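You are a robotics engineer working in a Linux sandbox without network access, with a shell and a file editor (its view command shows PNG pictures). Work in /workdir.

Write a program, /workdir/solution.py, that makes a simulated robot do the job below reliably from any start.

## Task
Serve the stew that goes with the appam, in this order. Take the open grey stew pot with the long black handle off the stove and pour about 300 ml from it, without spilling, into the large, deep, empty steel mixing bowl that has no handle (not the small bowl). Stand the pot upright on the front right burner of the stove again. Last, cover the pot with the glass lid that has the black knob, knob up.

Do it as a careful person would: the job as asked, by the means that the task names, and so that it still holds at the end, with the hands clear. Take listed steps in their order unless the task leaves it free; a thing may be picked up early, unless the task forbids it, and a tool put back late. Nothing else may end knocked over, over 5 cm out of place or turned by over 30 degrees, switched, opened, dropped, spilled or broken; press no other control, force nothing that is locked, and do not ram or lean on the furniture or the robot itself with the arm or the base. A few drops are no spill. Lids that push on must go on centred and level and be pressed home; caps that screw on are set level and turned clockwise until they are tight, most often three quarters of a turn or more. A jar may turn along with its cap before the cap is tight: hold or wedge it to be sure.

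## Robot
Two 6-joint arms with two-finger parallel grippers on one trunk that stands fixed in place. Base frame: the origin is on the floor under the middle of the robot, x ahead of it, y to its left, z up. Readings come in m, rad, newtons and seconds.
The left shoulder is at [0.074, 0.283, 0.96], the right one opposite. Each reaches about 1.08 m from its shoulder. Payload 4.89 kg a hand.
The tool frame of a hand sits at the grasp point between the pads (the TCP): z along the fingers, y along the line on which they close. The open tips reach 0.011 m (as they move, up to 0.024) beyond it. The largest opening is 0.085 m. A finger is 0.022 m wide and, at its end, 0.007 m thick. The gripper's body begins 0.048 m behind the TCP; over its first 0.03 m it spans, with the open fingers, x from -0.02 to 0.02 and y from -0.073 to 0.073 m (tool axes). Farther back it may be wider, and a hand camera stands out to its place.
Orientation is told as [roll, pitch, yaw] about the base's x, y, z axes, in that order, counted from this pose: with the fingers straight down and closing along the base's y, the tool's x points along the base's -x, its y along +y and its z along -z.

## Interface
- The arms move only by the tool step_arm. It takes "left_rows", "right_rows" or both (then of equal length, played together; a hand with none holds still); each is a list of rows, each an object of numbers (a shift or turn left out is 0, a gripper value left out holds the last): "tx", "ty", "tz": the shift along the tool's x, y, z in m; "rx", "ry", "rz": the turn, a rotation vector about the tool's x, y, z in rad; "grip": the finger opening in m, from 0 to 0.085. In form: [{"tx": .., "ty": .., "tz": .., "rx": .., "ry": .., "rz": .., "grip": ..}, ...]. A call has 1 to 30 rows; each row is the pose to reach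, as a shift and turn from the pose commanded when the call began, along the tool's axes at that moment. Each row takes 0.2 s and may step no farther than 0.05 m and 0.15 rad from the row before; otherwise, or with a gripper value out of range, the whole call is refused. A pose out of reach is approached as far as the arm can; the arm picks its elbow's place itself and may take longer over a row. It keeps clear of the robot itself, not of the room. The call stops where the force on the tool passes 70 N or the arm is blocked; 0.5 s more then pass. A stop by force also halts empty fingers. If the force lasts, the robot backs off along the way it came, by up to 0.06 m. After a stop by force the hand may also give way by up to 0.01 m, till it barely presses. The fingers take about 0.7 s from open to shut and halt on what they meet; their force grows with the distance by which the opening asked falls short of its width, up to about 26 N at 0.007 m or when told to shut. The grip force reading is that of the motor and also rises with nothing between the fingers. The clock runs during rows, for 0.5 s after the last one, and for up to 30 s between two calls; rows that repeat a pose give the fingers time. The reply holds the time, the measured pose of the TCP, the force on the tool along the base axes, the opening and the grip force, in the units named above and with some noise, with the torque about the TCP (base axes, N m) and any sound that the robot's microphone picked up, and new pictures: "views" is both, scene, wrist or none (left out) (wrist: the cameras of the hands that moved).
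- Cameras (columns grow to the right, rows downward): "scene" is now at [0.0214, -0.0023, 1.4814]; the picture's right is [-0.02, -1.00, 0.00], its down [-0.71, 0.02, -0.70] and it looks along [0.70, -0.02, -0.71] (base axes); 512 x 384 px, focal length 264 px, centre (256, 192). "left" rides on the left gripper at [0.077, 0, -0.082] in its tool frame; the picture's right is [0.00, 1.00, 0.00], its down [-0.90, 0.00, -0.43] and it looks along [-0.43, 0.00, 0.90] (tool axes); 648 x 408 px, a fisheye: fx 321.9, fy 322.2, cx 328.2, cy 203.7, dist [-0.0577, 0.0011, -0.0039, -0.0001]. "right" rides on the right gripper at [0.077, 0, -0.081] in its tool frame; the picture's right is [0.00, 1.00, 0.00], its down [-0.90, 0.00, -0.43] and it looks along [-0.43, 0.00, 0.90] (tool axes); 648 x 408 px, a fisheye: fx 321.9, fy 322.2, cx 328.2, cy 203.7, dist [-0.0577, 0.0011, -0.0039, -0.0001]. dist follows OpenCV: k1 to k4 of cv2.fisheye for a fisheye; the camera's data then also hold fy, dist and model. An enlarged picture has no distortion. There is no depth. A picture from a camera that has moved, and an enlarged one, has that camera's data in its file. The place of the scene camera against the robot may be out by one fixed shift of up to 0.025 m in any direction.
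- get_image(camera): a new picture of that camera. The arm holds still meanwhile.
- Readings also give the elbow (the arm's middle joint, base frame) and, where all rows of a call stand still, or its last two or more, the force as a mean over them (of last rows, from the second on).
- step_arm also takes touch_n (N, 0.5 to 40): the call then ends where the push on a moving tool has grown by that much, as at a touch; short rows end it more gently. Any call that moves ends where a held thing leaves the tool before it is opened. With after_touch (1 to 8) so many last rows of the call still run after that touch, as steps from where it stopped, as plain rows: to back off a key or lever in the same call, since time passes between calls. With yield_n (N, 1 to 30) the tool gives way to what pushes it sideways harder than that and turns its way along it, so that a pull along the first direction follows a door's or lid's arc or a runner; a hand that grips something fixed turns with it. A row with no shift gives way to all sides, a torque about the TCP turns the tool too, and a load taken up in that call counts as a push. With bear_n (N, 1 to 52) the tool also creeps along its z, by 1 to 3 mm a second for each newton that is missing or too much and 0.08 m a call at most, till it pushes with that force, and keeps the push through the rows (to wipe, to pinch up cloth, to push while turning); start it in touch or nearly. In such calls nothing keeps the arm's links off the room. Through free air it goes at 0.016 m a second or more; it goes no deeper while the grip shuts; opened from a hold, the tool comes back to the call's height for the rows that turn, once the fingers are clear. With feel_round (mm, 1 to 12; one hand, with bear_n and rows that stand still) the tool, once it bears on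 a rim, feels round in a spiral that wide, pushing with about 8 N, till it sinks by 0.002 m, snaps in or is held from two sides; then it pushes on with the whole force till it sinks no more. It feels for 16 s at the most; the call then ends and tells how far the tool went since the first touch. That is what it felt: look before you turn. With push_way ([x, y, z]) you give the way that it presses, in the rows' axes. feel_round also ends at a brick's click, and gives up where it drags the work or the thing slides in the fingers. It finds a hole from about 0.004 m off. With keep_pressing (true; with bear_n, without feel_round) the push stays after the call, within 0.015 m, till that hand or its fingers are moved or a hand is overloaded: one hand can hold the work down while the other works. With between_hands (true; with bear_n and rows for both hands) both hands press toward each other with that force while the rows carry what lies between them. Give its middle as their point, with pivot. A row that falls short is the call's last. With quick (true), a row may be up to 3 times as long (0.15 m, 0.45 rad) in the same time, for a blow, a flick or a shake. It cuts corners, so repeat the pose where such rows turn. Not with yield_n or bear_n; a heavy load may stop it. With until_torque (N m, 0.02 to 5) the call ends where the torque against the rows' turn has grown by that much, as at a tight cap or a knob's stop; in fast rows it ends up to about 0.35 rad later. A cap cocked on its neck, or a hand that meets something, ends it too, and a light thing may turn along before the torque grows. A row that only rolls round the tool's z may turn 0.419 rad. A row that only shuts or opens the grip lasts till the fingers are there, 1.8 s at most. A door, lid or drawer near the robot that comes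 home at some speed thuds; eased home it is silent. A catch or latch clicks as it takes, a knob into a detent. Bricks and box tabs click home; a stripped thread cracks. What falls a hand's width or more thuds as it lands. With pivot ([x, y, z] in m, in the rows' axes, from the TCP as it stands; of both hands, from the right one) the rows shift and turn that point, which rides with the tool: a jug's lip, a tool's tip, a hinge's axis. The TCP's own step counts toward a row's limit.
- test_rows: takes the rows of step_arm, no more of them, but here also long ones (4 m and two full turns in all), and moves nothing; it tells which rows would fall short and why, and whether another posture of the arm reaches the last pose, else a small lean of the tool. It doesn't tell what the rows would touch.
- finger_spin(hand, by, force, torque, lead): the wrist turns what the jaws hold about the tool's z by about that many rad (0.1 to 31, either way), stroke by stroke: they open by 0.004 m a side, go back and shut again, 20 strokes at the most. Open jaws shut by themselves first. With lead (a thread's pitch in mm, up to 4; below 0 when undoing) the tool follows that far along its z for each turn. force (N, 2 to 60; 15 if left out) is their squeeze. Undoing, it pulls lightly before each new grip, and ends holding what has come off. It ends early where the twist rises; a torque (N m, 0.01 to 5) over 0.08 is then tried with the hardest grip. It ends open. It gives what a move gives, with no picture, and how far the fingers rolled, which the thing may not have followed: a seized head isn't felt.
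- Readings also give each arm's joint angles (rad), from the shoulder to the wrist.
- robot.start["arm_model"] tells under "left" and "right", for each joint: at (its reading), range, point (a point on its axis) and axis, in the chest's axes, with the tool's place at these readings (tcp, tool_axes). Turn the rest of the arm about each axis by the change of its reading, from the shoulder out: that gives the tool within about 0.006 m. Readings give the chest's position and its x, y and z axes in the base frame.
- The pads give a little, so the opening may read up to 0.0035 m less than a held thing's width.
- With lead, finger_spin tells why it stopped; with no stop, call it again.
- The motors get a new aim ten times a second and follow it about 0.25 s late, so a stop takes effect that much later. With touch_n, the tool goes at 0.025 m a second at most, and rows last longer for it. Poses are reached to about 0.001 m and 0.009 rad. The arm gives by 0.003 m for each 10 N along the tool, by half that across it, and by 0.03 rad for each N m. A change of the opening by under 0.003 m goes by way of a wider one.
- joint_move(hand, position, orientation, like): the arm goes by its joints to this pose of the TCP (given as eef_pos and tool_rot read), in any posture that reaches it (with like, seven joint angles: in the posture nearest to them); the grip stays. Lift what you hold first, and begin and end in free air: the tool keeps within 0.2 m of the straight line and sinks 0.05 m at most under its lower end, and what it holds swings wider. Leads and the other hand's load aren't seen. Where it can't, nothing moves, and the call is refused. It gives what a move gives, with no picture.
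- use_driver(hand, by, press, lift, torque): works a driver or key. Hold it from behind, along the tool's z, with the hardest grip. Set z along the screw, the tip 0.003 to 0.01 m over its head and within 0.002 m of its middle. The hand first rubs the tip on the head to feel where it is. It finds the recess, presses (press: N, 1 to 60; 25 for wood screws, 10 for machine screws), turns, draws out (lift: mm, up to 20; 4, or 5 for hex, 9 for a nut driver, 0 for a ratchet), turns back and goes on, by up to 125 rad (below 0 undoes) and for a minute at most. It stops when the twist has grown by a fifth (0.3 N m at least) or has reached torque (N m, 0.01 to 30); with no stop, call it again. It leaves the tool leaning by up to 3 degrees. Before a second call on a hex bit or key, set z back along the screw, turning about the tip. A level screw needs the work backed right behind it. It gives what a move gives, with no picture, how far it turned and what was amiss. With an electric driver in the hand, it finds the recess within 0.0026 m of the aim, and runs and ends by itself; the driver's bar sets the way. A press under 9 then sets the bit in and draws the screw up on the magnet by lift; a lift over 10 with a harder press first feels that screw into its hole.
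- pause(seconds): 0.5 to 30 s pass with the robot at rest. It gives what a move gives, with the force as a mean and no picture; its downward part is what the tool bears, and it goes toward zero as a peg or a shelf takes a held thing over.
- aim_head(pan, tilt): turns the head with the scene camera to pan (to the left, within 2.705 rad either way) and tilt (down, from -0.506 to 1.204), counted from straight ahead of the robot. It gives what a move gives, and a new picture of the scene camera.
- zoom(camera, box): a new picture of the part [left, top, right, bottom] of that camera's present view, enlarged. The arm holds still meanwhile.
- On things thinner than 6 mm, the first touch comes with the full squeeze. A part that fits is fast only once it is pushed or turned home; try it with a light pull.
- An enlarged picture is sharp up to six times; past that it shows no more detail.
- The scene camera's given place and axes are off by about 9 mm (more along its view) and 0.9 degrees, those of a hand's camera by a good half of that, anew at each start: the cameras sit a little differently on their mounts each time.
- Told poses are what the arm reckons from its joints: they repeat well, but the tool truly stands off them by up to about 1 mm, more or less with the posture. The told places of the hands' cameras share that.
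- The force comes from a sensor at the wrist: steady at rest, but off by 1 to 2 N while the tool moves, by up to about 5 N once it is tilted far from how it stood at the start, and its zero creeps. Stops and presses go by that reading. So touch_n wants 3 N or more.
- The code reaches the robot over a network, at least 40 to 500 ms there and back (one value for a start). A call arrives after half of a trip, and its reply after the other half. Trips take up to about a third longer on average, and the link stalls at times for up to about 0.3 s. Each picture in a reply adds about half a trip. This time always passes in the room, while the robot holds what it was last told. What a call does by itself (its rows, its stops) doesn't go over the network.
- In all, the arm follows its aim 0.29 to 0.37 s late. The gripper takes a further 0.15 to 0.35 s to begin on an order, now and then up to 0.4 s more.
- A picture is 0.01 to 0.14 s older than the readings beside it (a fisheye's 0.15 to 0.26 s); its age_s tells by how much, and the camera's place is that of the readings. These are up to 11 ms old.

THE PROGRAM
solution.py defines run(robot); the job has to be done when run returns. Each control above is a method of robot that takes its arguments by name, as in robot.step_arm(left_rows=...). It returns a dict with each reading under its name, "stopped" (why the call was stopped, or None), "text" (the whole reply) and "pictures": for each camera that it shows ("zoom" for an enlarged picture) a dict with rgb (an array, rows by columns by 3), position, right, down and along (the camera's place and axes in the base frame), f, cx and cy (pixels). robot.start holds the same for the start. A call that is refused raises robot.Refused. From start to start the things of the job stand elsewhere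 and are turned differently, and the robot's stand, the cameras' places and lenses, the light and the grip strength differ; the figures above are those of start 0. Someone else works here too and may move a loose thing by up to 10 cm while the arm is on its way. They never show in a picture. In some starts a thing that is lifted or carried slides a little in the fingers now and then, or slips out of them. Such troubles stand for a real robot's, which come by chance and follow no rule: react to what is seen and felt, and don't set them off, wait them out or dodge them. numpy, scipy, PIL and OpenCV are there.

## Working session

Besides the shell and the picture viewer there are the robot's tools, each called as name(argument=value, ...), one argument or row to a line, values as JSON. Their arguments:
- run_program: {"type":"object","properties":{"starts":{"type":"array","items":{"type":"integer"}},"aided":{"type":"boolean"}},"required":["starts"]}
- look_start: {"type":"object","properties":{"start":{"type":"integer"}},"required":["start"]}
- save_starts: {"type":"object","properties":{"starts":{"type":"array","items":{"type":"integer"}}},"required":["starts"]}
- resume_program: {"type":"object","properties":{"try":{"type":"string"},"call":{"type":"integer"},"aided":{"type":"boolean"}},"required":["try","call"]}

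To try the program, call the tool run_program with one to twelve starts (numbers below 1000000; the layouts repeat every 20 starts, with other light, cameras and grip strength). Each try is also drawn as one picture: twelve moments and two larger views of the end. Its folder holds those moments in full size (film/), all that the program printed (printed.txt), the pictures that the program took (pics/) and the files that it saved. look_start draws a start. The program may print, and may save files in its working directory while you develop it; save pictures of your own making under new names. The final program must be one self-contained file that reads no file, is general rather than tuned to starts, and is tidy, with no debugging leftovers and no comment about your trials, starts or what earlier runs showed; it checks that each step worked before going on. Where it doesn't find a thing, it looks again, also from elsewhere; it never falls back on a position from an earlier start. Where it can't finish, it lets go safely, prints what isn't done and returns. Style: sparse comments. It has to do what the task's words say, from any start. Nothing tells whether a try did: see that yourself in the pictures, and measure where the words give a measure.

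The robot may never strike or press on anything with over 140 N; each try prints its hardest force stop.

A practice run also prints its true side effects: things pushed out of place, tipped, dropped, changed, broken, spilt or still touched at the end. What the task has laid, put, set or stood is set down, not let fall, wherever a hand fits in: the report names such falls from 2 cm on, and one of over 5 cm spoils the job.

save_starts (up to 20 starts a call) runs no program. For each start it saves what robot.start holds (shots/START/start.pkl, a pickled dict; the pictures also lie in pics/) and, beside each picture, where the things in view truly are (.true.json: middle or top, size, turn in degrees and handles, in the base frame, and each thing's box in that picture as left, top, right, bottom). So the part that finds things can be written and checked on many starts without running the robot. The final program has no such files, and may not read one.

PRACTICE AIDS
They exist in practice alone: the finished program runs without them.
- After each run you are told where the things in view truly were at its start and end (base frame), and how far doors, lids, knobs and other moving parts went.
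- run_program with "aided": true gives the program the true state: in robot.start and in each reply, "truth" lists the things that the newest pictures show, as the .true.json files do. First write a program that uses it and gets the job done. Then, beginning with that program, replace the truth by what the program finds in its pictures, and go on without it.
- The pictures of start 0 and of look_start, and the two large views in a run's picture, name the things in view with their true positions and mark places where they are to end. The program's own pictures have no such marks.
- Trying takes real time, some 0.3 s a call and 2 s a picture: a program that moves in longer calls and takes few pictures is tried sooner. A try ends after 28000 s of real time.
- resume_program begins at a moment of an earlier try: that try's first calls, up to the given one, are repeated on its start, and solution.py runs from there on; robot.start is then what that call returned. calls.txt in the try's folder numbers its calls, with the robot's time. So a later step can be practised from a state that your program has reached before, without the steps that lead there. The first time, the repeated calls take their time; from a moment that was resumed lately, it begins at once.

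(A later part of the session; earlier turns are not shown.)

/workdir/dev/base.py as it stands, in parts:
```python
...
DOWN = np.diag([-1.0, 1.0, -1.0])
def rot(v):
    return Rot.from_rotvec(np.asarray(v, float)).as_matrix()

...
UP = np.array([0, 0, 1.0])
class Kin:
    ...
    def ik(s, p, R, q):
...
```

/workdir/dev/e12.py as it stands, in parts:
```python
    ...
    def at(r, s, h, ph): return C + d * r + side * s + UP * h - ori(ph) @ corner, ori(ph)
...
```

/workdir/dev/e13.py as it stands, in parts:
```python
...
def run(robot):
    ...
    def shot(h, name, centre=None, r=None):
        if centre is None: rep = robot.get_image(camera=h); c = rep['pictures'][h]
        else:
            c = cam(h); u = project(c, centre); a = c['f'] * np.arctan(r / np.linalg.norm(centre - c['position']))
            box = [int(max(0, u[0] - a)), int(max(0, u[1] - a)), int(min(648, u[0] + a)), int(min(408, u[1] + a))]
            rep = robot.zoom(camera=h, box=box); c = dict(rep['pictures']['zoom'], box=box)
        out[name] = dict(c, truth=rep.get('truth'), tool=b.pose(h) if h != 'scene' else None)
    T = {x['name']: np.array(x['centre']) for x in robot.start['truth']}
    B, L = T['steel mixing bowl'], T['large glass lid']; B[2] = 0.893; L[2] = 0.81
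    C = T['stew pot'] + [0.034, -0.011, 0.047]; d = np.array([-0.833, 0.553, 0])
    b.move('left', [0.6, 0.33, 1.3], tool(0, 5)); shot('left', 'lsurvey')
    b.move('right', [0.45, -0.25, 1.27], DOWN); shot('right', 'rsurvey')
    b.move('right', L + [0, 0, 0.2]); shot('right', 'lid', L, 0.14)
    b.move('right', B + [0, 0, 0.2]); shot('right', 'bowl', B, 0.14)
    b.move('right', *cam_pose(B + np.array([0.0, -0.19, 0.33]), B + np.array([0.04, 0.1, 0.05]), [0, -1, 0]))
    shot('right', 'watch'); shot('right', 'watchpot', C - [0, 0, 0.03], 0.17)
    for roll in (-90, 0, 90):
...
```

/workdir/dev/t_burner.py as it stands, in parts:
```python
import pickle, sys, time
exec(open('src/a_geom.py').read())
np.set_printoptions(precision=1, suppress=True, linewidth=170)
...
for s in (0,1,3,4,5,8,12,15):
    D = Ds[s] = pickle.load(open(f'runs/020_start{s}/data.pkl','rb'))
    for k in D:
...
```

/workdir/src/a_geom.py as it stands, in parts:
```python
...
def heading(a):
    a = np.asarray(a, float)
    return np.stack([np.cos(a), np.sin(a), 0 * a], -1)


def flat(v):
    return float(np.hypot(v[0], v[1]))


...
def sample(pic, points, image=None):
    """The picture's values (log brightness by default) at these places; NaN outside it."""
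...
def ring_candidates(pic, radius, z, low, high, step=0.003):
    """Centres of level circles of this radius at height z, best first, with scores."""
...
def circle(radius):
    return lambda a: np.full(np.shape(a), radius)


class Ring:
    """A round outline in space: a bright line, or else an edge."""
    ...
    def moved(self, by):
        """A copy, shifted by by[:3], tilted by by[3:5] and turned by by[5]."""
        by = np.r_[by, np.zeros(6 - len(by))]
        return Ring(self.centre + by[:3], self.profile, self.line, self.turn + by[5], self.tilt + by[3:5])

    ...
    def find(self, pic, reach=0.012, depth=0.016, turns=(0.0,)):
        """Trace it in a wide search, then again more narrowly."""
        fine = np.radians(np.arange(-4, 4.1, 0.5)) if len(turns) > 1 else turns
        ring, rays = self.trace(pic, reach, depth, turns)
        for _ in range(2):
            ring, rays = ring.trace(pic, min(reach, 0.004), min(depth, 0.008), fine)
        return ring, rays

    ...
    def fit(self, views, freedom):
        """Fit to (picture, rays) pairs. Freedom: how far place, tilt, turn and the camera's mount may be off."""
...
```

View /tmp/m.png

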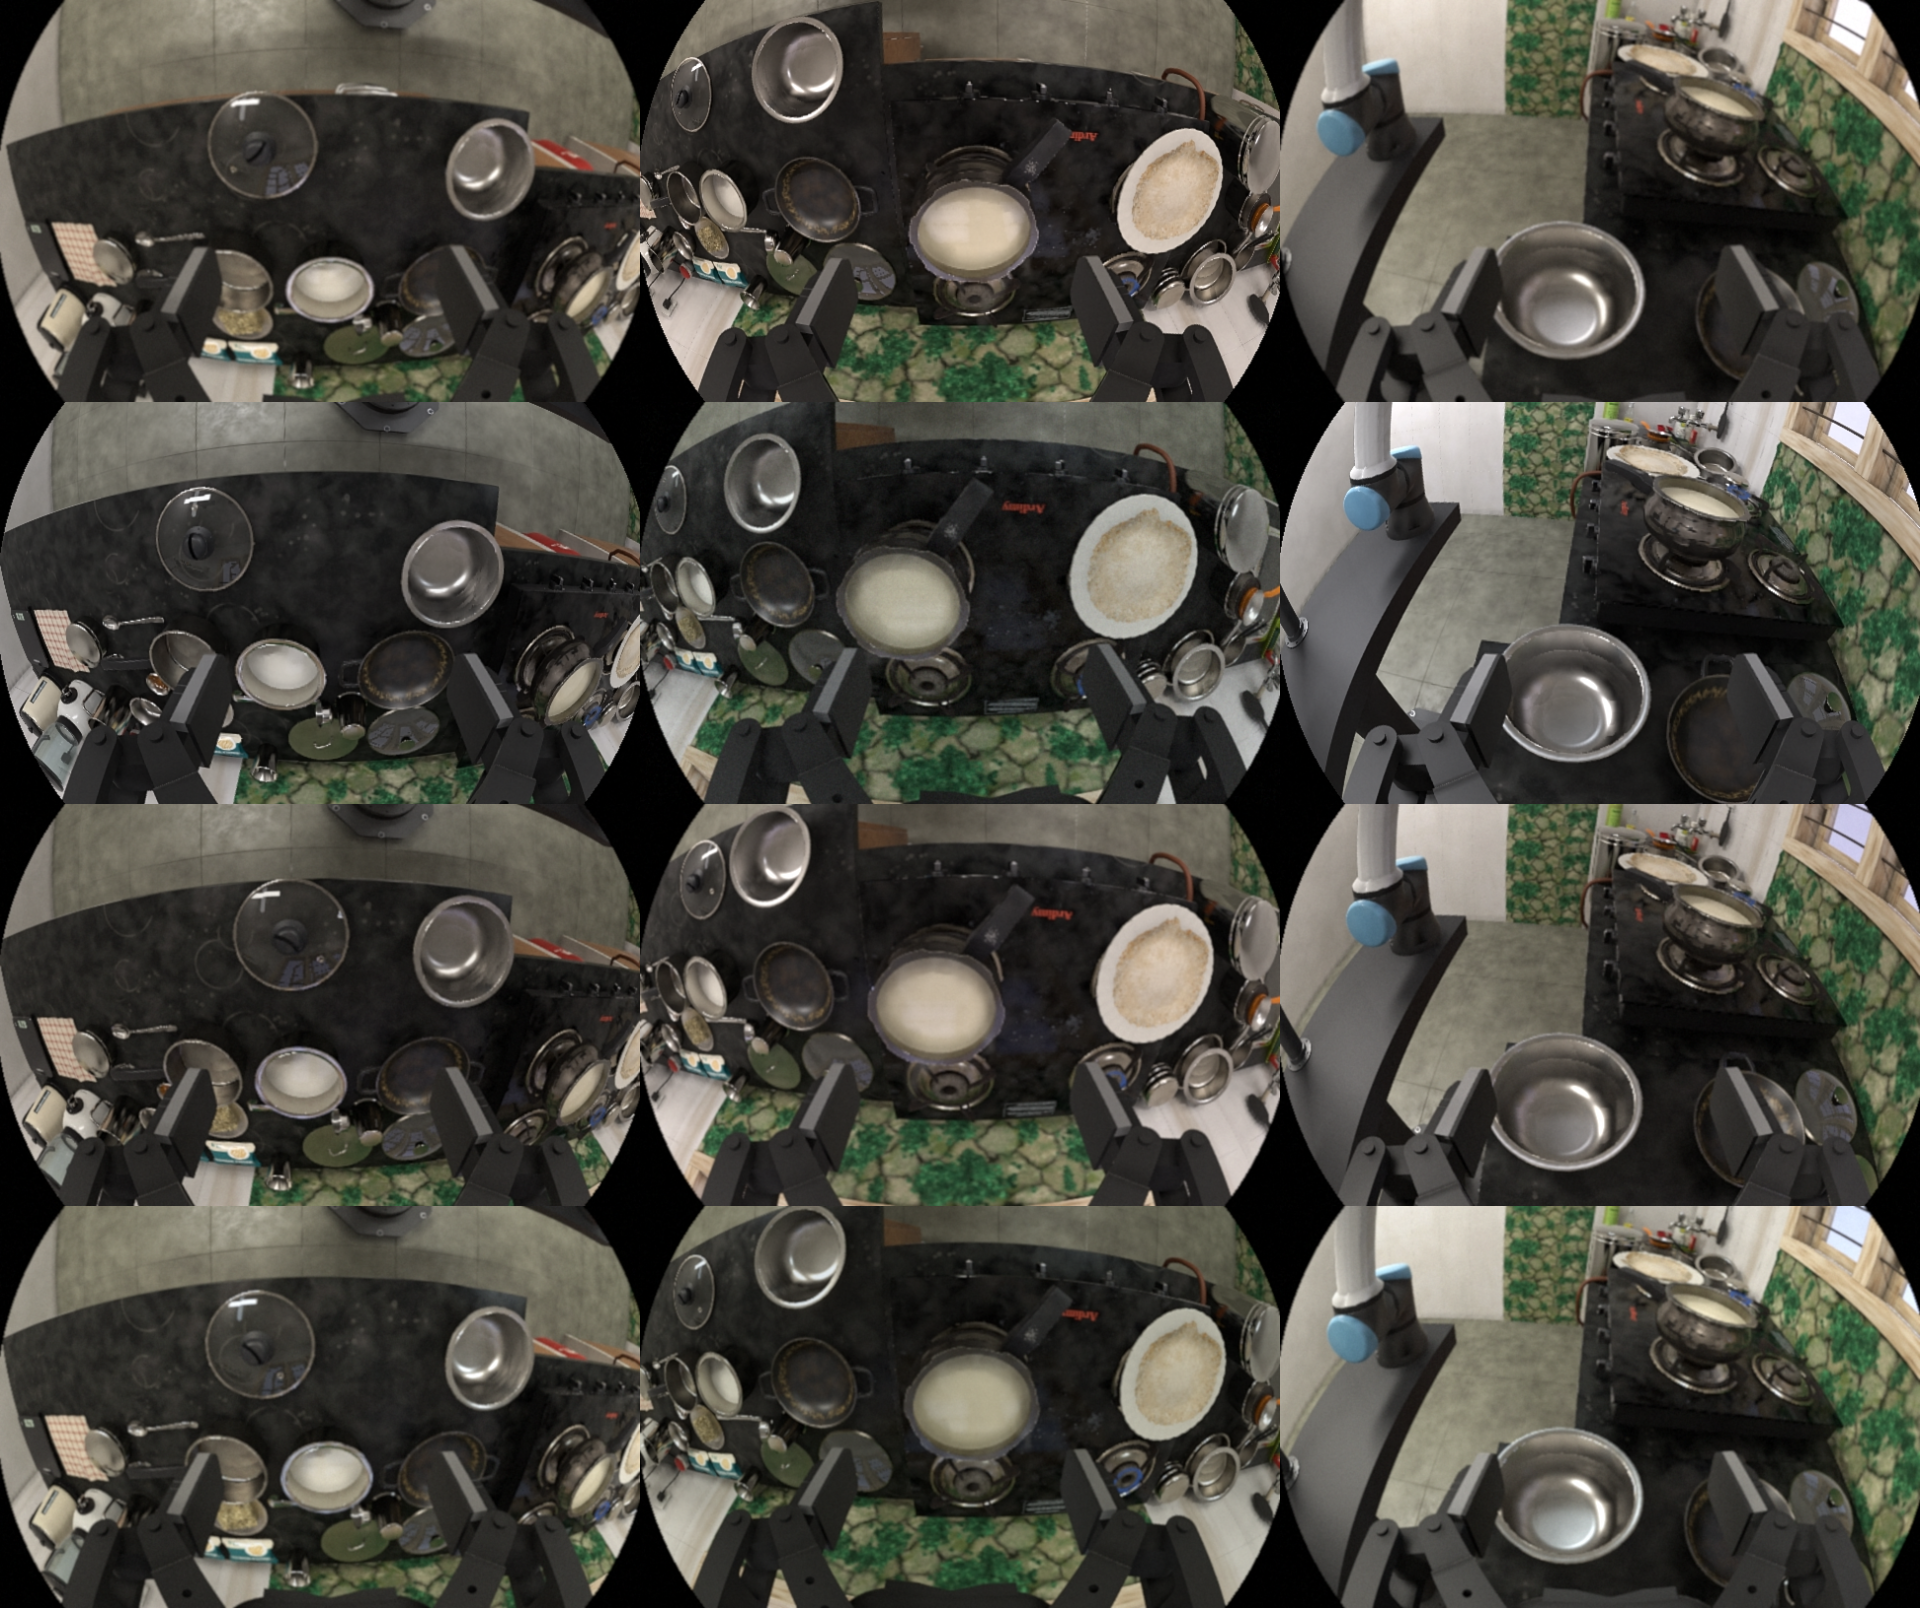

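View /tmp/m2.png

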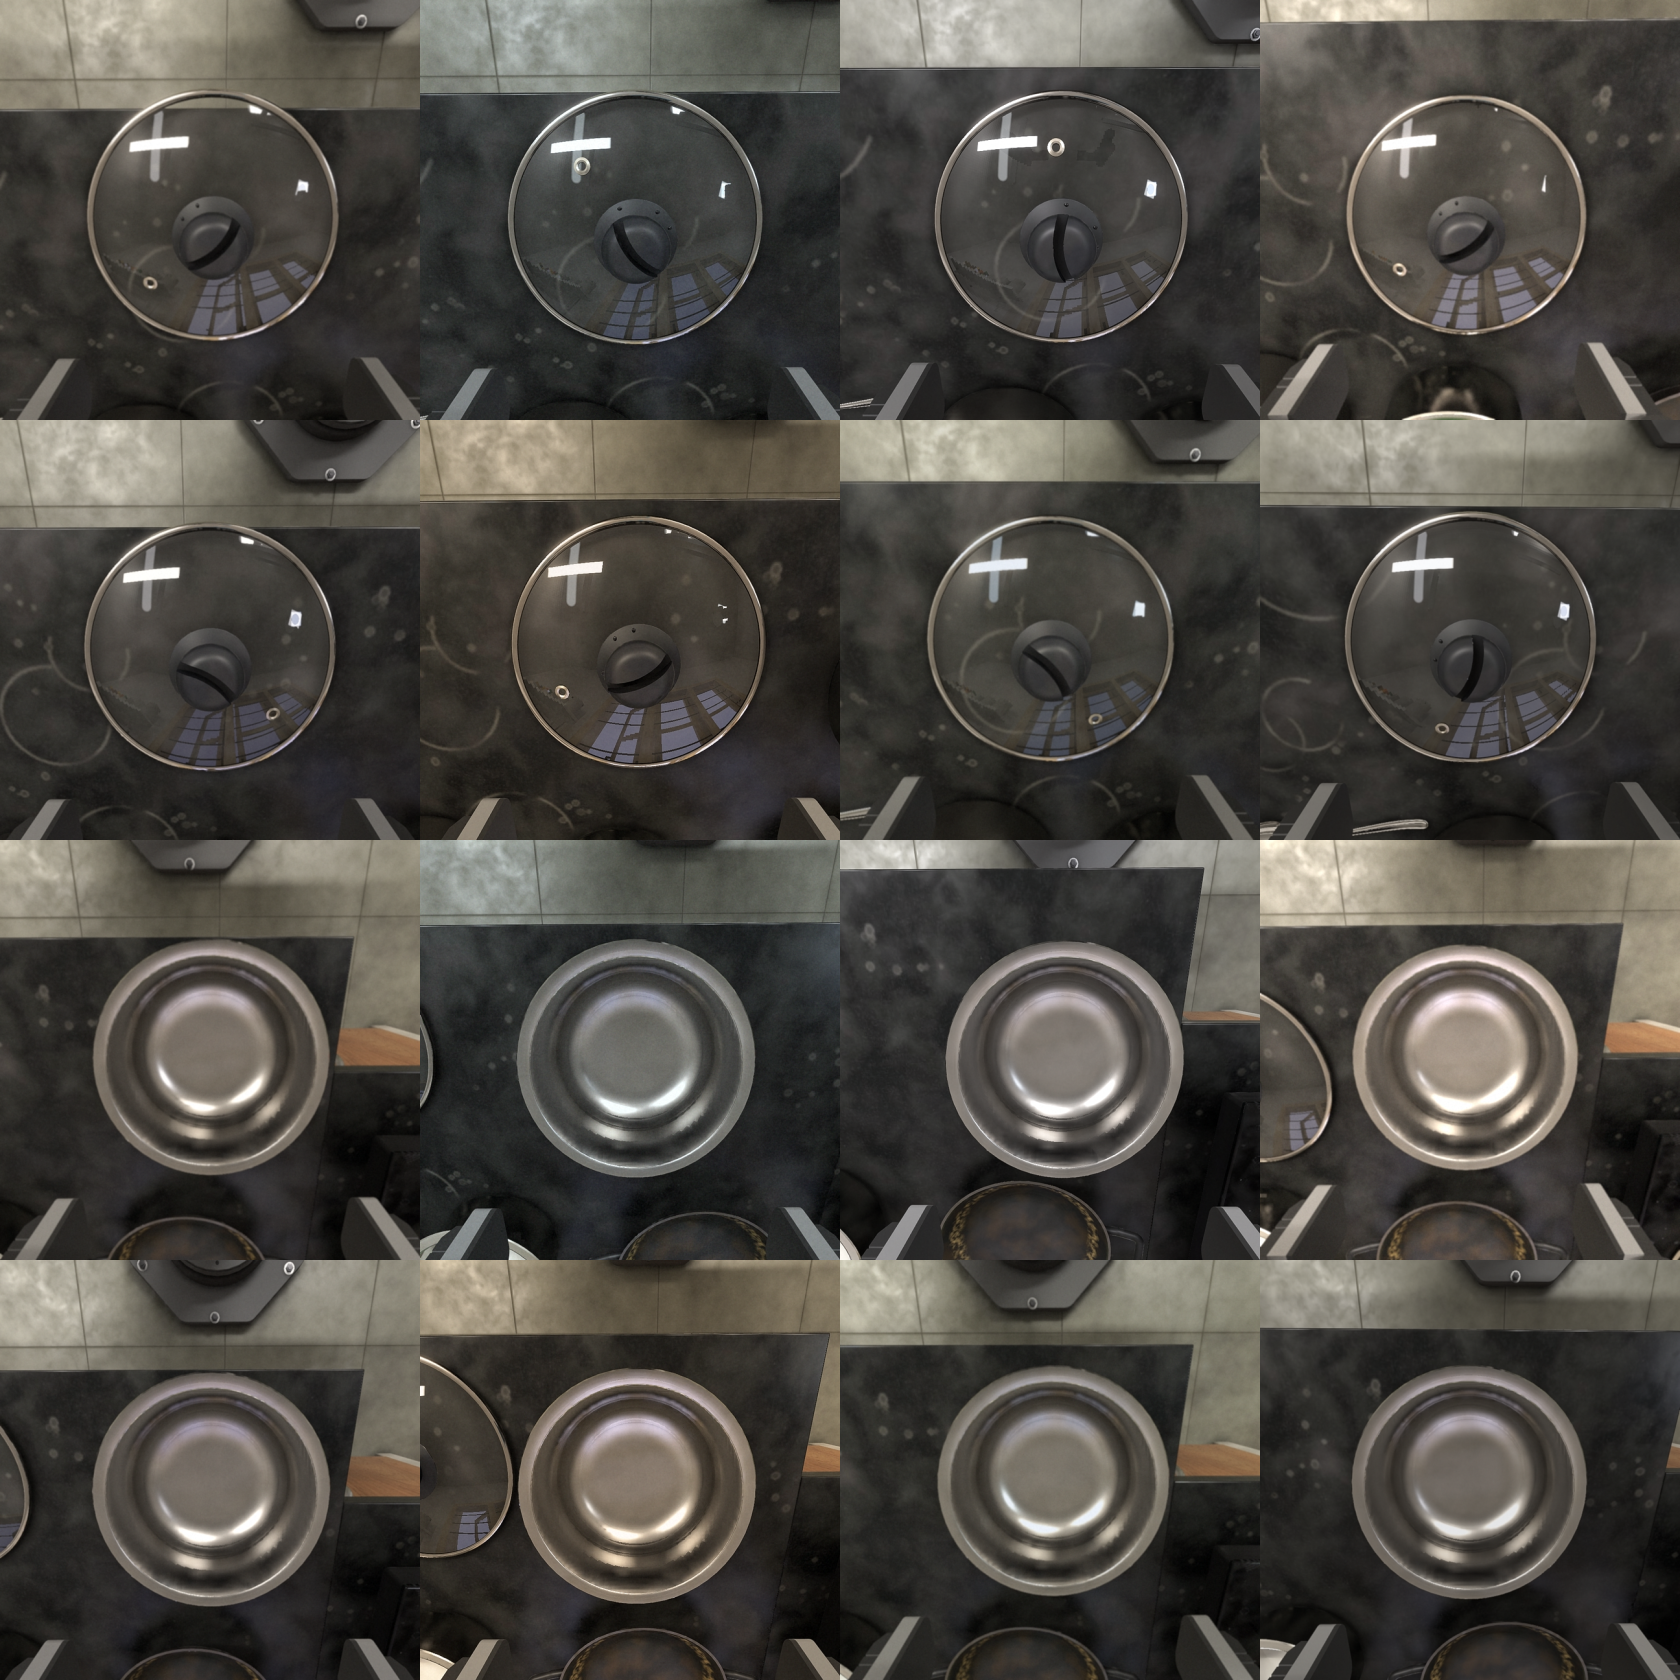

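```bash
cd /workdir; cat > dev/t_lid.py <<'E'
import pickle, sys, time
exec(open('src/a_geom.py').read())
np.set_printoptions(precision=1, suppress=True, linewidth=170)
rng = np.random.default_rng(0)
def tone(pic, c, r0, r1):
    pts = c + np.linspace(r0, r1, 8)[:,None,None]*heading(np.radians(np.arange(0,360,6)))
    return np.nanmedian(sample(pic, pts))
for s in (0,1,3,4,5,8,12,15):
    D = pickle.load(open(f'runs/020_start{s}/data.pkl','rb'))
    T = {x['name']: np.array(x['centre']) for k in D for x in D[k]['truth']}
    B, L = T['steel mixing bowl'], T['large glass lid']; B[2] = 0.893; L[2] = 0.81
    for name, X, ring0, ks in (('lid', L, Ring(L, circle(0.1005)), ('lid','rsurvey')), ('bowl', B, Ring(B, circle(0.0945), False), ('bowl','rsurvey','watch'))):
        print(s, name, end=' ')
        for k in ks:
            ring, rays = ring0.moved([*rng.uniform(-.01,.01,2),0]).find(D[k], reach=0.016)
            fx, _ = ring.moved([0,0,X[2]-ring.centre[2]]).fit([(dict(D[k],tool=np.eye(3)),rays)], [0.03,0.03,0.0])
            print(k, (ring.centre-X)*1000, round(ring.seen,2), (fx.centre-X)[:2]*1000, round(fx.seen,2), end=' | ')
        print()
    for name, X, R, line in (('lid', L, 0.1005, True), ('bowl', B, 0.0945, False)):
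      for k in ('rsurvey',):
        for sc, c in ring_candidates(D[k], R, X[2], (0.3,-0.85), (1.05,0.3))[:4]:
            ring, rays = Ring(c, circle(R), line).find(D[k])
            print('      ', name, k, round(sc,2), (c*100).round(0)[:2], '*' if flat(c-X)<0.03 else ' ', 'seen', round(ring.seen,2), 'dz', round((ring.centre[2]-X[2])*1000), 'in', round(tone(D[k], c, 0.01,0.06),2), 'ring', round(tone(D[k], ring.centre, R-0.002,R+0.001),2), 'out', round(tone(D[k], c, R+0.01,R+0.03),2))
E
python dev/t_lid.py
```

```text
0 lid lid [-5.7  0.9 -0.9] 0.91 [-5.9  1. ] 0.88 | rsurvey [-5.8 -0.6 -5.7] 0.81 [-7.3 -0.1] 0.41 | 
0 bowl bowl [-6.7  1.4  1.5] 0.96 [-6.2  1.4] 0.93 | rsurvey [-12.2  -7.3   8. ] 0.64 [-10.3  -4.2] 0.42 | watch [ 0.7 -1.5 11.6] 0.82 [3.5 5.3] 0.21 | 
       lid rsurvey 0.9 [ 86. -24.]   seen 0.67 dz -16 in 5.28 ring 5.07 out 3.65
       lid rsurvey 0.75 [ 53. -37.] * seen 0.82 dz -5 in 4.15 ring 4.61 out 3.91
       lid rsurvey 0.73 [56.  9.]   seen 0.44 dz 26 in 4.75 ring 4.9 out 3.94
       lid rsurvey 0.39 [ 84. -46.]   seen 0.34 dz -31 in 4.67 ring 4.64 out 3.88
       bowl rsurvey 0.86 [54.  4.] * seen 0.67 dz 10 in 4.72 ring 4.4 out 3.77
       bowl rsurvey 0.44 [ 79. -23.]   seen 0.72 dz -38 in 5.22 ring 4.43 out 3.7
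       bowl rsurvey 0.41 [78. -1.]   seen 0.51 dz 10 in 3.94 ring 3.91 out 3.8
       bowl rsurvey 0.39 [ 78. -44.]   seen 0.33 dz -6 in 4.6 ring 4.41 out 3.9
1 lid lid [-3.8  2.9  2.4] 0.9 [-3.4  3.2] 0.48 | rsurvey [-2.   0.3 -3.5] 0.77 [-3.7  1.4] 0.56 | 
1 bowl bowl [-6.1  4.2  4.7] 0.98 [-6.3  3.7] 0.32 | rsurvey [-11.   -0.3   9.4] 0.92 [-8.   1.7] 0.27 | watch [ 1.3 -2.5 10.3] 0.84 [3.8 3.4] 0.19 | 
       lid rsurvey 0.82 [ 93. -29.]   seen 0.56 dz -9 in 5.19 ring 4.89 out 3.52
       lid rsurvey 0.78 [ 59. -42.] * seen 0.76 dz -3 in 3.96 ring 4.56 out 3.75
       lid rsurvey 0.69 [64. -9.]   seen 0.61 dz 8 in 4.67 ring 4.82 out 3.65
       lid rsurvey 0.42 [ 90. -52.]   seen 0.34 dz 2 in 3.8 ring 4.55 out 3.78
       bowl rsurvey 0.88 [ 60. -11.] * seen 0.92 dz 9 in 4.66 ring 4.32 out 3.62
       bowl rsurvey 0.46 [83. -5.]   seen 0.51 dz 8 in 3.97 ring 3.84 out 3.75
       bowl rsurvey 0.45 [ 85. -28.]   seen 0.27 dz 1 in 5.12 ring 3.62 out 3.57
       bowl rsurvey 0.39 [ 55. -40.]   seen 0.81 dz -39 in 4.01 ring 4.27 out 3.75
3 lid lid [-3.6  7.4  1.2] 0.84 [-3.6  7.5] 0.8 | rsurvey [-2.1  7.5 -7. ] 0.89 [-3.5  9.3] 0.36 | 
3 bowl bowl [-5.3 10.6  3.6] 0.96 [-3.6 10.8] 0.38 | rsurvey [-7.   4.5 12.5] 0.98 [-3.8  8.1] 0.28 | watch [ 8.5 -2.8 11. ] 0.84 [11.  2.] 0.18 | 
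       lid rsurvey 0.83 [ 81. -34.]   seen 0.71 dz -9 in 5.26 ring 4.83 out 3.57
       lid rsurvey 0.8 [ 50. -48.] * seen 0.89 dz -7 in 4.08 ring 4.61 out 3.86
       lid rsurvey 0.75 [102.  -4.]   seen 0.34 dz -21 in 4.26 ring 4.38 out 3.46
       lid rsurvey 0.68 [57.  1.]   seen 0.73 dz 14 in 4.68 ring 4.82 out 3.65
       bowl rsurvey 0.85 [54. -3.] * seen 0.98 dz 13 in 4.68 ring 4.32 out 3.61
       bowl rsurvey 0.6 [74. -9.]   seen 0.72 dz 12 in 3.98 ring 3.89 out 3.6
       bowl rsurvey 0.43 [93. -8.]   seen 0.24 dz -11 in 4.27 ring 3.54 out 3.65
       bowl rsurvey 0.4 [ 48. -43.]   seen 0.32 dz -33 in 4.1 ring 4.1 out 3.85
4 lid lid [ -2.8  -2.9 -15.3] 0.93 [-1.3 -3.1] 0.18 | rsurvey [ -0.2  -2.8 -24.9] 0.84 [-7.6 -0.9] 0.18 | 
4 bowl bowl [ -3.9  -3.  -11.4] 0.99 [-3.2 -3.4] 0.22 | rsurvey [-12.4  -7.   -2.8] 0.82 [-13.4  -8.1] 0.53 | watch [-1.1 10.8  3.9] 0.83 [-1.4 12.4] 0.33 | 
       lid rsurvey 0.83 [ 91. -35.]   seen 0.56 dz -32 in 5.42 ring 5.14 out 3.85
       lid rsurvey 0.79 [ 63. -32.] * seen 0.82 dz -25 in 4.22 ring 4.79 out 4.03
       lid rsurvey 0.7 [63. -5.]   seen 0.45 dz 6 in 4.98 ring 5.12 out 3.96
       lid rsurvey 0.37 [57. -4.]   seen 0.17 dz 16 in 5.05 ring 4.69 out 4.44
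       bowl rsurvey 0.76 [60. -8.] * seen 0.78 dz -3 in 4.96 ring 4.51 out 3.93
       bowl rsurvey 0.46 [ 85. -35.]   seen 0.18 dz 3 in 5.2 ring 4.15 out 4.0
       bowl rsurvey 0.4 [ 81. -10.]   seen 0.46 dz -6 in 4.31 ring 4.15 out 4.06
       bowl rsurvey 0.37 [ 60. -31.]   seen 0.38 dz -14 in 4.27 ring 4.15 out 4.04
5 lid lid [ 3.3 -1.   4. ] 0.82 [ 3.  -0.8] 0.36 | rsurvey [ 7.  -4.8  1.9] 0.85 [ 7.6 -4.9] 0.74 | 
5 bowl bowl [2.4 1.  6.4] 0.98 [2.5 0.1] 0.23 | rsurvey [ 2.3 -8.9 12.1] 0.82 [ 3.9 -5.1] 0.33 | watch [-1.3 -7.5  3.6] 0.86 [-0.7 -5.9] 0.39 | 
       lid rsurvey 0.75 [ 50. -31.] * seen 0.84 dz 2 in 4.0 ring 4.52 out 3.76
       lid rsurvey 0.74 [ 83. -30.]   seen 0.7 dz 5 in 5.23 ring 4.91 out 3.52
       lid rsurvey 0.65 [52.  2.]   seen 0.67 dz 12 in 4.59 ring 4.74 out 3.79
       lid rsurvey 0.52 [ 81. -53.]   seen 0.52 dz -13 in 4.37 ring 4.63 out 3.77
       bowl rsurvey 0.81 [50. -2.] * seen 0.82 dz 12 in 4.59 ring 4.31 out 3.62
       bowl rsurvey 0.5 [ 76. -30.]   seen 0.77 dz -27 in 5.19 ring 4.36 out 3.56
       bowl rsurvey 0.47 [75. -5.]   seen 0.7 dz 18 in 3.96 ring 3.86 out 3.57
       bowl rsurvey 0.41 [ 48. -29.]   seen 0.9 dz -34 in 4.02 ring 4.25 out 3.8
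8 lid lid [0.4 5.  2.5] 0.81 [1.2 4.6] 0.5 | rsurvey [ 3.2  6.4 -1.6] 0.84 [2.5 6.5] 0.77 | 
8 bowl bowl [-0.9  5.9  6.9] 0.97 [-1.1  5.2] 0.24 | rsurvey [-6.2  1.8 14.8] 0.9 [-1.2  7.4] 0.18 | watch [ 6.7 -8.2  7.1] 0.89 [ 8.3 -4.6] 0.23 | 
       lid rsurvey 0.81 [ 94. -29.]   seen 0.52 dz -3 in 5.27 ring 5.12 out 3.65
       lid rsurvey 0.78 [ 61. -26.] * seen 0.83 dz -2 in 4.06 ring 4.67 out 3.81
       lid rsurvey 0.66 [66.  0.]   seen 0.6 dz 15 in 4.77 ring 4.97 out 3.8
       lid rsurvey 0.36 [102. -52.]   seen 0.11 dz 11 in 4.55 ring 4.02 out 3.92
       bowl rsurvey 0.85 [62. -4.] * seen 0.89 dz 15 in 4.74 ring 4.46 out 3.7
       bowl rsurvey 0.47 [ 85. -27.]   seen 0.36 dz 6 in 5.23 ring 3.71 out 3.71
       bowl rsurvey 0.44 [84. -4.]   seen 0.6 dz 14 in 4.16 ring 3.94 out 3.82
       bowl rsurvey 0.4 [ 56. -26.]   seen 0.43 dz -36 in 4.08 ring 4.12 out 3.86
12 lid lid [-1.4 -0.7 -6.1] 0.84 [-0.8 -0.2] 0.31 | rsurvey [-0.4 -5.9 -9.4] 0.79 [-3.6 -5.1] 0.29 | 
12 bowl bowl [-1.8  1.4 -3.1] 0.99 [-2.   1.5] 0.31 | rsurvey [ -4.7 -10.7   1. ] 0.72 [ -4.3 -10.5] 0.53 | watch [-1.   2.1  6.2] 0.76 [0.3 6.4] 0.23 | 
       lid rsurvey 0.86 [ 81. -24.]   seen 0.66 dz -12 in 5.32 ring 4.86 out 3.63
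       lid rsurvey 0.78 [ 51. -37.] * seen 0.81 dz -9 in 4.18 ring 4.62 out 3.92
       lid rsurvey 0.73 [53.  8.]   seen 0.58 dz 20 in 4.78 ring 4.92 out 3.85
       lid rsurvey 0.49 [ 79. -47.]   seen 0.5 dz -22 in 4.65 ring 4.68 out 3.87
       bowl rsurvey 0.8 [51.  4.] * seen 0.73 dz 1 in 4.75 ring 4.47 out 3.77
       bowl rsurvey 0.42 [73. -2.]   seen 0.66 dz 5 in 4.0 ring 3.95 out 3.72
       bowl rsurvey 0.42 [ 72. -24.]   seen 0.22 dz 8 in 5.29 ring 3.71 out 3.77
       bowl rsurvey 0.39 [ 48. -34.]   seen 0.29 dz -16 in 4.22 ring 4.17 out 3.98
15 lid lid [-1.7 -1.1 -1.4] 0.84 [-1.8 -0.9] 0.72 | rsurvey [-2.2 -6.6 -0.9] 0.87 [-2.5 -6.1] 0.82 | 
15 bowl bowl [-2.2 -0.7  1. ] 0.98 [-2.  -0.7] 0.97 | rsurvey [-4.1 -6.6  5.2] 0.95 [-2.8 -5.3] 0.44 | watch [-1.5 -3.4  6.9] 0.8 [0.4 0.6] 0.28 | 
       lid rsurvey 0.85 [ 87. -36.]   seen 0.63 dz -6 in 5.2 ring 4.87 out 3.56
       lid rsurvey 0.78 [ 54. -57.] * seen 0.88 dz -1 in 4.02 ring 4.56 out 3.84
       lid rsurvey 0.72 [ 60. -12.]   seen 0.66 dz 4 in 4.7 ring 4.86 out 3.69
       lid rsurvey 0.49 [87. -8.]   seen 0.36 dz 34 in 4.05 ring 4.12 out 3.75
       bowl rsurvey 0.9 [ 57. -13.] * seen 0.96 dz 5 in 4.7 ring 4.34 out 3.66
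       bowl rsurvey 0.54 [ 78. -11.]   seen 0.67 dz 8 in 4.04 ring 3.88 out 3.68
       bowl rsurvey 0.54 [ 52. -52.]   seen 0.97 dz -36 in 4.03 ring 4.27 out 3.93
       bowl rsurvey 0.44 [ 96. -10.]   seen 0.29 dz -8 in 4.29 ring 3.5 out 3.67
```

```bash
cd /workdir; cat > dev/t_reach.py <<'E'
import pickle, json, glob
exec(open('dev/base.py').read())
def leaning(azimuth, lean, roll=0.0):
    azimuth, lean, roll = np.radians([azimuth, lean, roll])
    return rot(UP * azimuth) @ rot([0, -lean, 0]) @ rot(UP * roll) @ DOWN
st = pickle.load(open('shots/0/start.pkl','rb'))
for h in ('left','right'):
    K = Kin(st, h)
    print(h, K.pt.round(3).tolist(), K.ax.round(2).tolist(), K.lim.round(2).tolist(), K.tcp, K.at)
for h, base in (('right',(0.06,-0.42)),('left',(0.06,0.42))):
  K = Kin(st, h)
  for z, azs in ((1.09,(45,) if h=='right' else (-5,)),(0.85,(0,) if h=='right' else (-55,))):
    for az in azs:
      for lean in (0,15,25,35,45,55,65):
        q = K.at.copy(); last=None
        R0 = K.R; 
        p0 = np.array([*base,z]) + 0.6*np.array([np.cos(np.radians(az)),np.sin(np.radians(az)),0])
        R = leaning(az, lean, 0)
        for u in np.linspace(0,1,12):
            q1 = K.ik(K.tcp+(p0-K.tcp)*u, rot(Rot.from_matrix(R@R0.T).as_rotvec()*u)@R0, q)
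            if q1 is not None: q=q1
        for d in np.arange(0.6,1.3,0.005):
            p = np.array([*base,z]) + d*np.array([np.cos(np.radians(az)),np.sin(np.radians(az)),0])
            q1 = K.ik(p, R, q)
            if q1 is None: break
            q=q1; last=d
        print(h, z, az, lean, last and round(last,3), q.round(2))
rows=[]
for s in range(20):
    T={}
    for f in glob.glob(f'shots/{s}/pics/*.true.json'):
        t = json.load(open(f)); t = t if isinstance(t,list) else t.get('things', t)
        for x in t: T[x['name']] = x
    L=np.array(T['large glass lid']['centre']); B=np.array(T['steel mixing bowl']['centre']); C=np.array(T['stew pot']['centre'])+[0.049,-0.004,0]
    print(s, L[:2], B[:2], C[:2], 'L from left', np.hypot(*(L[:2]-[0.06,0.42])).round(2), 'pot from right', np.hypot(*(C[:2]-[0.06,-0.42])).round(2), 'LB', np.hypot(*(L-B)[:2]).round(3))
E
python dev/t_reach.py
```

```text
left [[0.06, 0.42, 0.96], [0.075, 0.283, 0.96], [0.075, 0.283, 0.96], [-0.029, 0.404, 1.376], [0.343, 0.442, 1.495], [0.356, 0.316, 1.495], [0.455, 0.327, 1.396]] [[0.0, 0.0, -1.0], [-0.1, 0.99, 0.0], [0.0, 0.0, 0.0], [-0.1, 0.99, 0.0], [0.1, -0.99, 0.0], [0.99, 0.1, 0.0], [-0.0, -0.0, 1.0]] [[-2.97, 2.97], [-1.66, 1.95], [0.0, 0.0], [0.03, 2.86], [-1.15, 4.76], [-2.97, 2.97], [-3.05, 3.05]] [0.4553 0.3266 1.2535] [-0.1042 -0.2135  0.      1.4729  1.2599  1.5708 -0.1038]
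right [[0.06, -0.42, 0.96], [-0.017, -0.306, 0.96], [-0.017, -0.306, 0.96], [0.057, -0.414, 1.385], [0.375, -0.197, 1.458], [0.304, -0.092, 1.458], [0.387, -0.036, 1.358]] [[0.0, 0.0, 1.0], [-0.56, 0.83, 0.0], [0.0, 0.0, 0.0], [-0.56, 0.83, 0.0], [0.56, -0.83, 0.0], [-0.83, -0.56, 0.0], [0.0, -0.0, -1.0]] [[-2.97, 2.97], [-1.66, 1.95], [0.0, 0.0], [0.03, 2.86], [-1.15, 4.76], [-2.97, 2.97], [-3.05, 3.05]] [ 0.3867 -0.0363  1.2157] [0.5969 0.0012 0.     1.383  1.3842 1.5717 0.5966]
right 1.09 45 0 0.835 [ 0.62  1.01  0.    0.17  1.19  1.57 -0.16]
right 1.09 45 15 0.91 [ 0.63  1.05  0.    0.19  1.5   1.53 -0.15]
right 1.09 45 25 0.96 [ 0.63  1.14  0.    0.08  1.66  1.5  -0.14]
right 1.09 45 35 1.0 [ 0.63  1.16  0.    0.15  1.91  1.48 -0.13]
right 1.09 45 45 1.035 [ 0.63  1.22  0.    0.12  2.13  1.46 -0.11]
right 1.09 45 55 1.06 [ 0.63  1.27  0.    0.14  2.37  1.44 -0.09]
right 1.09 45 65 1.075 [ 0.63  1.32  0.    0.15  2.6   1.43 -0.07]
right 0.85 0 0 0.915 [-0.15  1.35  0.    0.12  1.47  1.57 -0.15]
right 0.85 0 15 0.98 [-0.15  1.42  0.    0.07  1.75  1.53 -0.14]
right 0.85 0 25 1.015 [-0.15  1.41  0.    0.15  2.    1.51 -0.13]
right 0.85 0 35 1.045 [-0.15  1.46  0.    0.16  2.22  1.49 -0.12]
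right 0.85 0 45 1.065 [-0.15  1.48  0.    0.21  2.47  1.46 -0.11]
right 0.85 0 55 1.08 [-0.15  1.57  0.    0.13  2.66  1.45 -0.09]
right 0.85 0 65 1.08 [-0.16  1.6   0.    0.2   2.92  1.43 -0.07]
left 1.09 -5 0 0.835 [-0.07  1.01  0.    0.18  1.19  1.57 -0.16]
left 1.09 -5 15 0.91 [-0.07  1.05  0.    0.19  1.5   1.53 -0.15]
left 1.09 -5 25 0.96 [-0.07  1.14  0.    0.09  1.66  1.5  -0.14]
left 1.09 -5 35 1.0 [-0.07  1.16  0.    0.15  1.92  1.48 -0.13]
left 1.09 -5 45 1.035 [-0.07  1.22  0.    0.13  2.13  1.46 -0.11]
left 1.09 -5 55 1.06 [-0.07  1.27  0.    0.14  2.37  1.44 -0.09]
left 1.09 -5 65 1.075 [-0.07  1.32  0.    0.16  2.61  1.43 -0.07]
left 0.85 -55 0 0.915 [ 0.81  1.35  0.    0.12  1.47  1.57 -0.15]
left 0.85 -55 15 0.98 [ 0.81  1.42  0.    0.07  1.75  1.53 -0.14]
left 0.85 -55 25 1.015 [ 0.81  1.41  0.    0.15  2.    1.51 -0.13]
left 0.85 -55 35 1.045 [ 0.81  1.46  0.    0.16  2.22  1.49 -0.12]
left 0.85 -55 45 1.065 [ 0.81  1.48  0.    0.21  2.47  1.46 -0.11]
left 0.85 -55 55 1.08 [ 0.81  1.57  0.    0.13  2.66  1.45 -0.09]
left 0.85 -55 65 1.08 [ 0.8   1.6   0.    0.2   2.92  1.43 -0.07]
0 [ 0.531 -0.365] [0.545 0.046] [0.792 0.35 ] L from left 0.92 pot from right 1.06 LB 0.411
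1 [ 0.592 -0.423] [ 0.606 -0.114] [0.842 0.301] L from left 1.0 pot from right 1.06 LB 0.309
2 [ 0.553 -0.472] [0.605 0.025] [0.792 0.3  ] L from left 1.02 pot from right 1.03 LB 0.5
3 [ 0.507 -0.485] [ 0.547 -0.04 ] [0.742 0.251] L from left 1.01 pot from right 0.96 LB 0.447
4 [ 0.638 -0.324] [ 0.609 -0.071] [0.842 0.251] L from left 0.94 pot from right 1.03 LB 0.255
5 [ 0.49  -0.304] [ 0.494 -0.013] [0.742 0.301] L from left 0.84 pot from right 0.99 LB 0.291
6 [ 0.532 -0.29 ] [0.612 0.011] [0.792 0.35 ] L from left 0.85 pot from right 1.06 LB 0.311
7 [ 0.631 -0.431] [ 0.61  -0.057] [0.842 0.25 ] L from left 1.02 pot from right 1.03 LB 0.375
8 [ 0.603 -0.271] [ 0.619 -0.044] [0.842 0.3  ] L from left 0.88 pot from right 1.06 LB 0.228
9 [ 0.532 -0.256] [0.566 0.016] [0.792 0.3  ] L from left 0.82 pot from right 1.03 LB 0.274
10 [ 0.551 -0.442] [ 0.565 -0.088] [0.792 0.251] L from left 0.99 pot from right 0.99 LB 0.354
11 [ 0.554 -0.424] [ 0.529 -0.115] [0.792 0.3  ] L from left 0.98 pot from right 1.03 LB 0.31
12 [ 0.514 -0.362] [0.509 0.049] [0.742 0.35 ] L from left 0.9 pot from right 1.03 LB 0.411
13 [ 0.499 -0.283] [0.504 0.027] [0.742 0.35 ] L from left 0.83 pot from right 1.03 LB 0.31
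14 [ 0.572 -0.392] [ 0.541 -0.079] [0.792 0.25 ] L from left 0.96 pot from right 0.99 LB 0.315
15 [ 0.547 -0.566] [ 0.571 -0.129] [0.792 0.25 ] L from left 1.1 pot from right 0.99 LB 0.438
16 [ 0.541 -0.33 ] [ 0.563 -0.041] [0.792 0.3  ] L from left 0.89 pot from right 1.03 LB 0.29
17 [ 0.607 -0.475] [0.577 0.056] [0.842 0.35 ] L from left 1.05 pot from right 1.1 LB 0.532
18 [ 0.591 -0.32 ] [0.589 0.002] [0.842 0.3  ] L from left 0.91 pot from right 1.06 LB 0.322
19 [ 0.556 -0.268] [ 0.522 -0.017] [0.792 0.3  ] L from left 0.85 pot from right 1.03 LB 0.253
```

```bash
cd /workdir; cut -c1-150 runs/019_start3/printed.txt | grep -v pot; head -c 1500 runs/019_start3/calls.txt
```

```text
wall 31702
stopped stopped in row 17 (left hand): the force on the tool changed by as much as was asked; the commanded pose now lies on the row's line, as far al
wall True [ 91.   10.7 988.2]
stopped stopped in row 9 (left hand): the force on the tool changed by as much as was asked; the commanded pose now lies on the row's line, as far alo
ledge True [ 92.5  10.9 992.9]
shut 34.4 40 F [ 0.09 -0.42 -1.06] M [1.08, 1.25, 0.01] D 0.0693 28.4 sag [2.2 1.9 0.2] [-0.1  0.5 -1.3]
lift 37.0 49 F [  0.48  -0.34 -22.14] M [1.63, 2.21, 0.05] D 0.0693 28.3 sag [0.4 0.6 0.4] [ 0.2  0.9 -1.1]
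lift2 40.8 71 F [ -0.12   0.06 -22.64] M [1.69, 2.18, -0.03] D 0.0693 28.6 sag [0.1 0.4 0.2] [ 0.5  0.4 -0.4]
ready 55.4 135 F [  0.13   0.91 -23.08] M [2.35, 0.95, -0.3] D 0.0693 28.2 sag [0.1 0.1 0.3] [0.1 0.4 1.2]
ready 57.9 137 F [  0.09   1.05 -22.99] M [2.34, 1.02, -0.26] D 0.0693 28.8 sag [0.1 0.1 0.3] [0.1 0.4 1.2]
tilt 31 61.7 177 F [  0.28   0.51 -20.91] M [1.8, 0.76, -0.22] D 0.0693 28.4 sag [-1.1 -0.5 -0.1] [0.6 0.2 1.7]
tilt 32 63.4 207 F [  0.13   0.66 -20.33] M [1.69, 0.71, -0.23] D 0.0693 28.6 sag [-0.9 -0.5  0.3] [ 0.2 -0.3  1.5]
back 67.3 240 F [  0.13   0.68 -19.72] M [2.01, 0.82, -0.21] D 0.0693 27.9 sag [-0.4 -0.1  0.2] [0.1 0.5 0.7]
back 69.8 242 F [  0.     0.61 -19.78] M [2.0, 0.83, -0.23] D 0.0693 28.5 sag [-0.4 -0.1  0.2] [0.1 0.5 0.7]
poured 3.210000000000001
above 80.5 261 F [ -0.42   0.16 -18.04] M [1.29, 1.98, -0.06] D 0.0693 28.3 sag [0.2 0.4 0.1] [0.4 0.3 0.4]
dz 0.004 82.4 266 F [  0.18  -0.04 -18.64] M [1.33, 1.93, 0.01] D 0.0693 28.3 sag [0.2 0.4 0.1] [0.4 0.5 0.2]
dz 0.0 83.8 270 F [ -0.12  -0.24 -18.14] M [1.28, 1.87, 0.04] D 0.0693 28.4 sag [0.  0.3 0. ] [-0.6  0.5  0.4]
dz -0.004 85.3 274 F [-1.52  1.46 -8.04] M [0.98, 1.4, 0.06] D 0.0693 28.1 sag [-0.4 -0.7  0.1] [-0.5  0.4  2.7]
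dz -0.008 86.7 277 F [-3.62  1.36 -3.44] M [0.79, 1.04, -0.03] D 0.0677 24.5 sag [-1.  -1.3  0. ] [-0.3  0.2  4.4]
open 89.5 282 F [ 0.87 -0.96 -2.31] M [-0.03, 0.3, 0.01] D 0.0766 0.6 sag [-1.5 -2.4 -0.1] [ 0.3 -0.1  7.3]
end 93.8 287 F [ 0.18 -0.74  0.26] M [-0.08, 0.14, 0.11] D 0.0766 0.1 sag [0.2 0.1 0. ] [-0.6  0.1  0.1]
1 2.4 s step_arm
2 3.7 s aim_head
3 5.8 s joint_move
4 7.1 s joint_move
5 8.6 s joint_move
6 10.0 s joint_move
7 11.4 s joint_move
8 12.9 s joint_move
9 14.5 s joint_move
10 16.2 s joint_move
11 16.2 s get_image
12 18.2 s step_arm
13 18.3 s test_rows
14 19.6 s step_arm
15 21.6 s step_arm
16 23.1 s pause
17 27.2 s step_arm
18 28.1 s step_arm
19 30.5 s step_arm
20 32.2 s step_arm
21 32.3 s get_image
22 34.4 s step_arm
23 34.5 s get_image
24 37.0 s step_arm
25 37.0 s get_image
26 40.8 s step_arm
27 40.8 s get_image
28 40.9 s get_image
29 41.0 s get_image
30 45.2 s step_arm
31 50.6 s step_arm
32 53.7 s step_arm
33 55.4 s pause
34 57.9 s pause
35 58.0 s get_image
36 58.1 s get_image
37 61.7 s step_arm
38 61.8 s get_image
39 63.4 s step_arm
40 65.7 s step_arm
41 67.3 s pause
42 69.8 s pause
43 69.9 s get_image
44 70.0 s get_image
45 73.2 s step_arm
46 78.2 s step_arm
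47 80.5 s step_arm
48 80.6 s get_image
49 82.4 s step_arm
50 82.4 s get_image
51 83.8 s step_arm
52 83.9 s get_image
53 85.3 s step_arm
54 85.3 s get_image
55 86.7 s step_arm
56 86.8 s get_image
57 89.5 s step_arm
58 89.6 s get_image
59 91.7 s step_arm
60 93.8 s step_arm
61 93.9 s get_image
62 95.7 s step_arm
63 95.7 s get_image
64 95.9 s zoom
```

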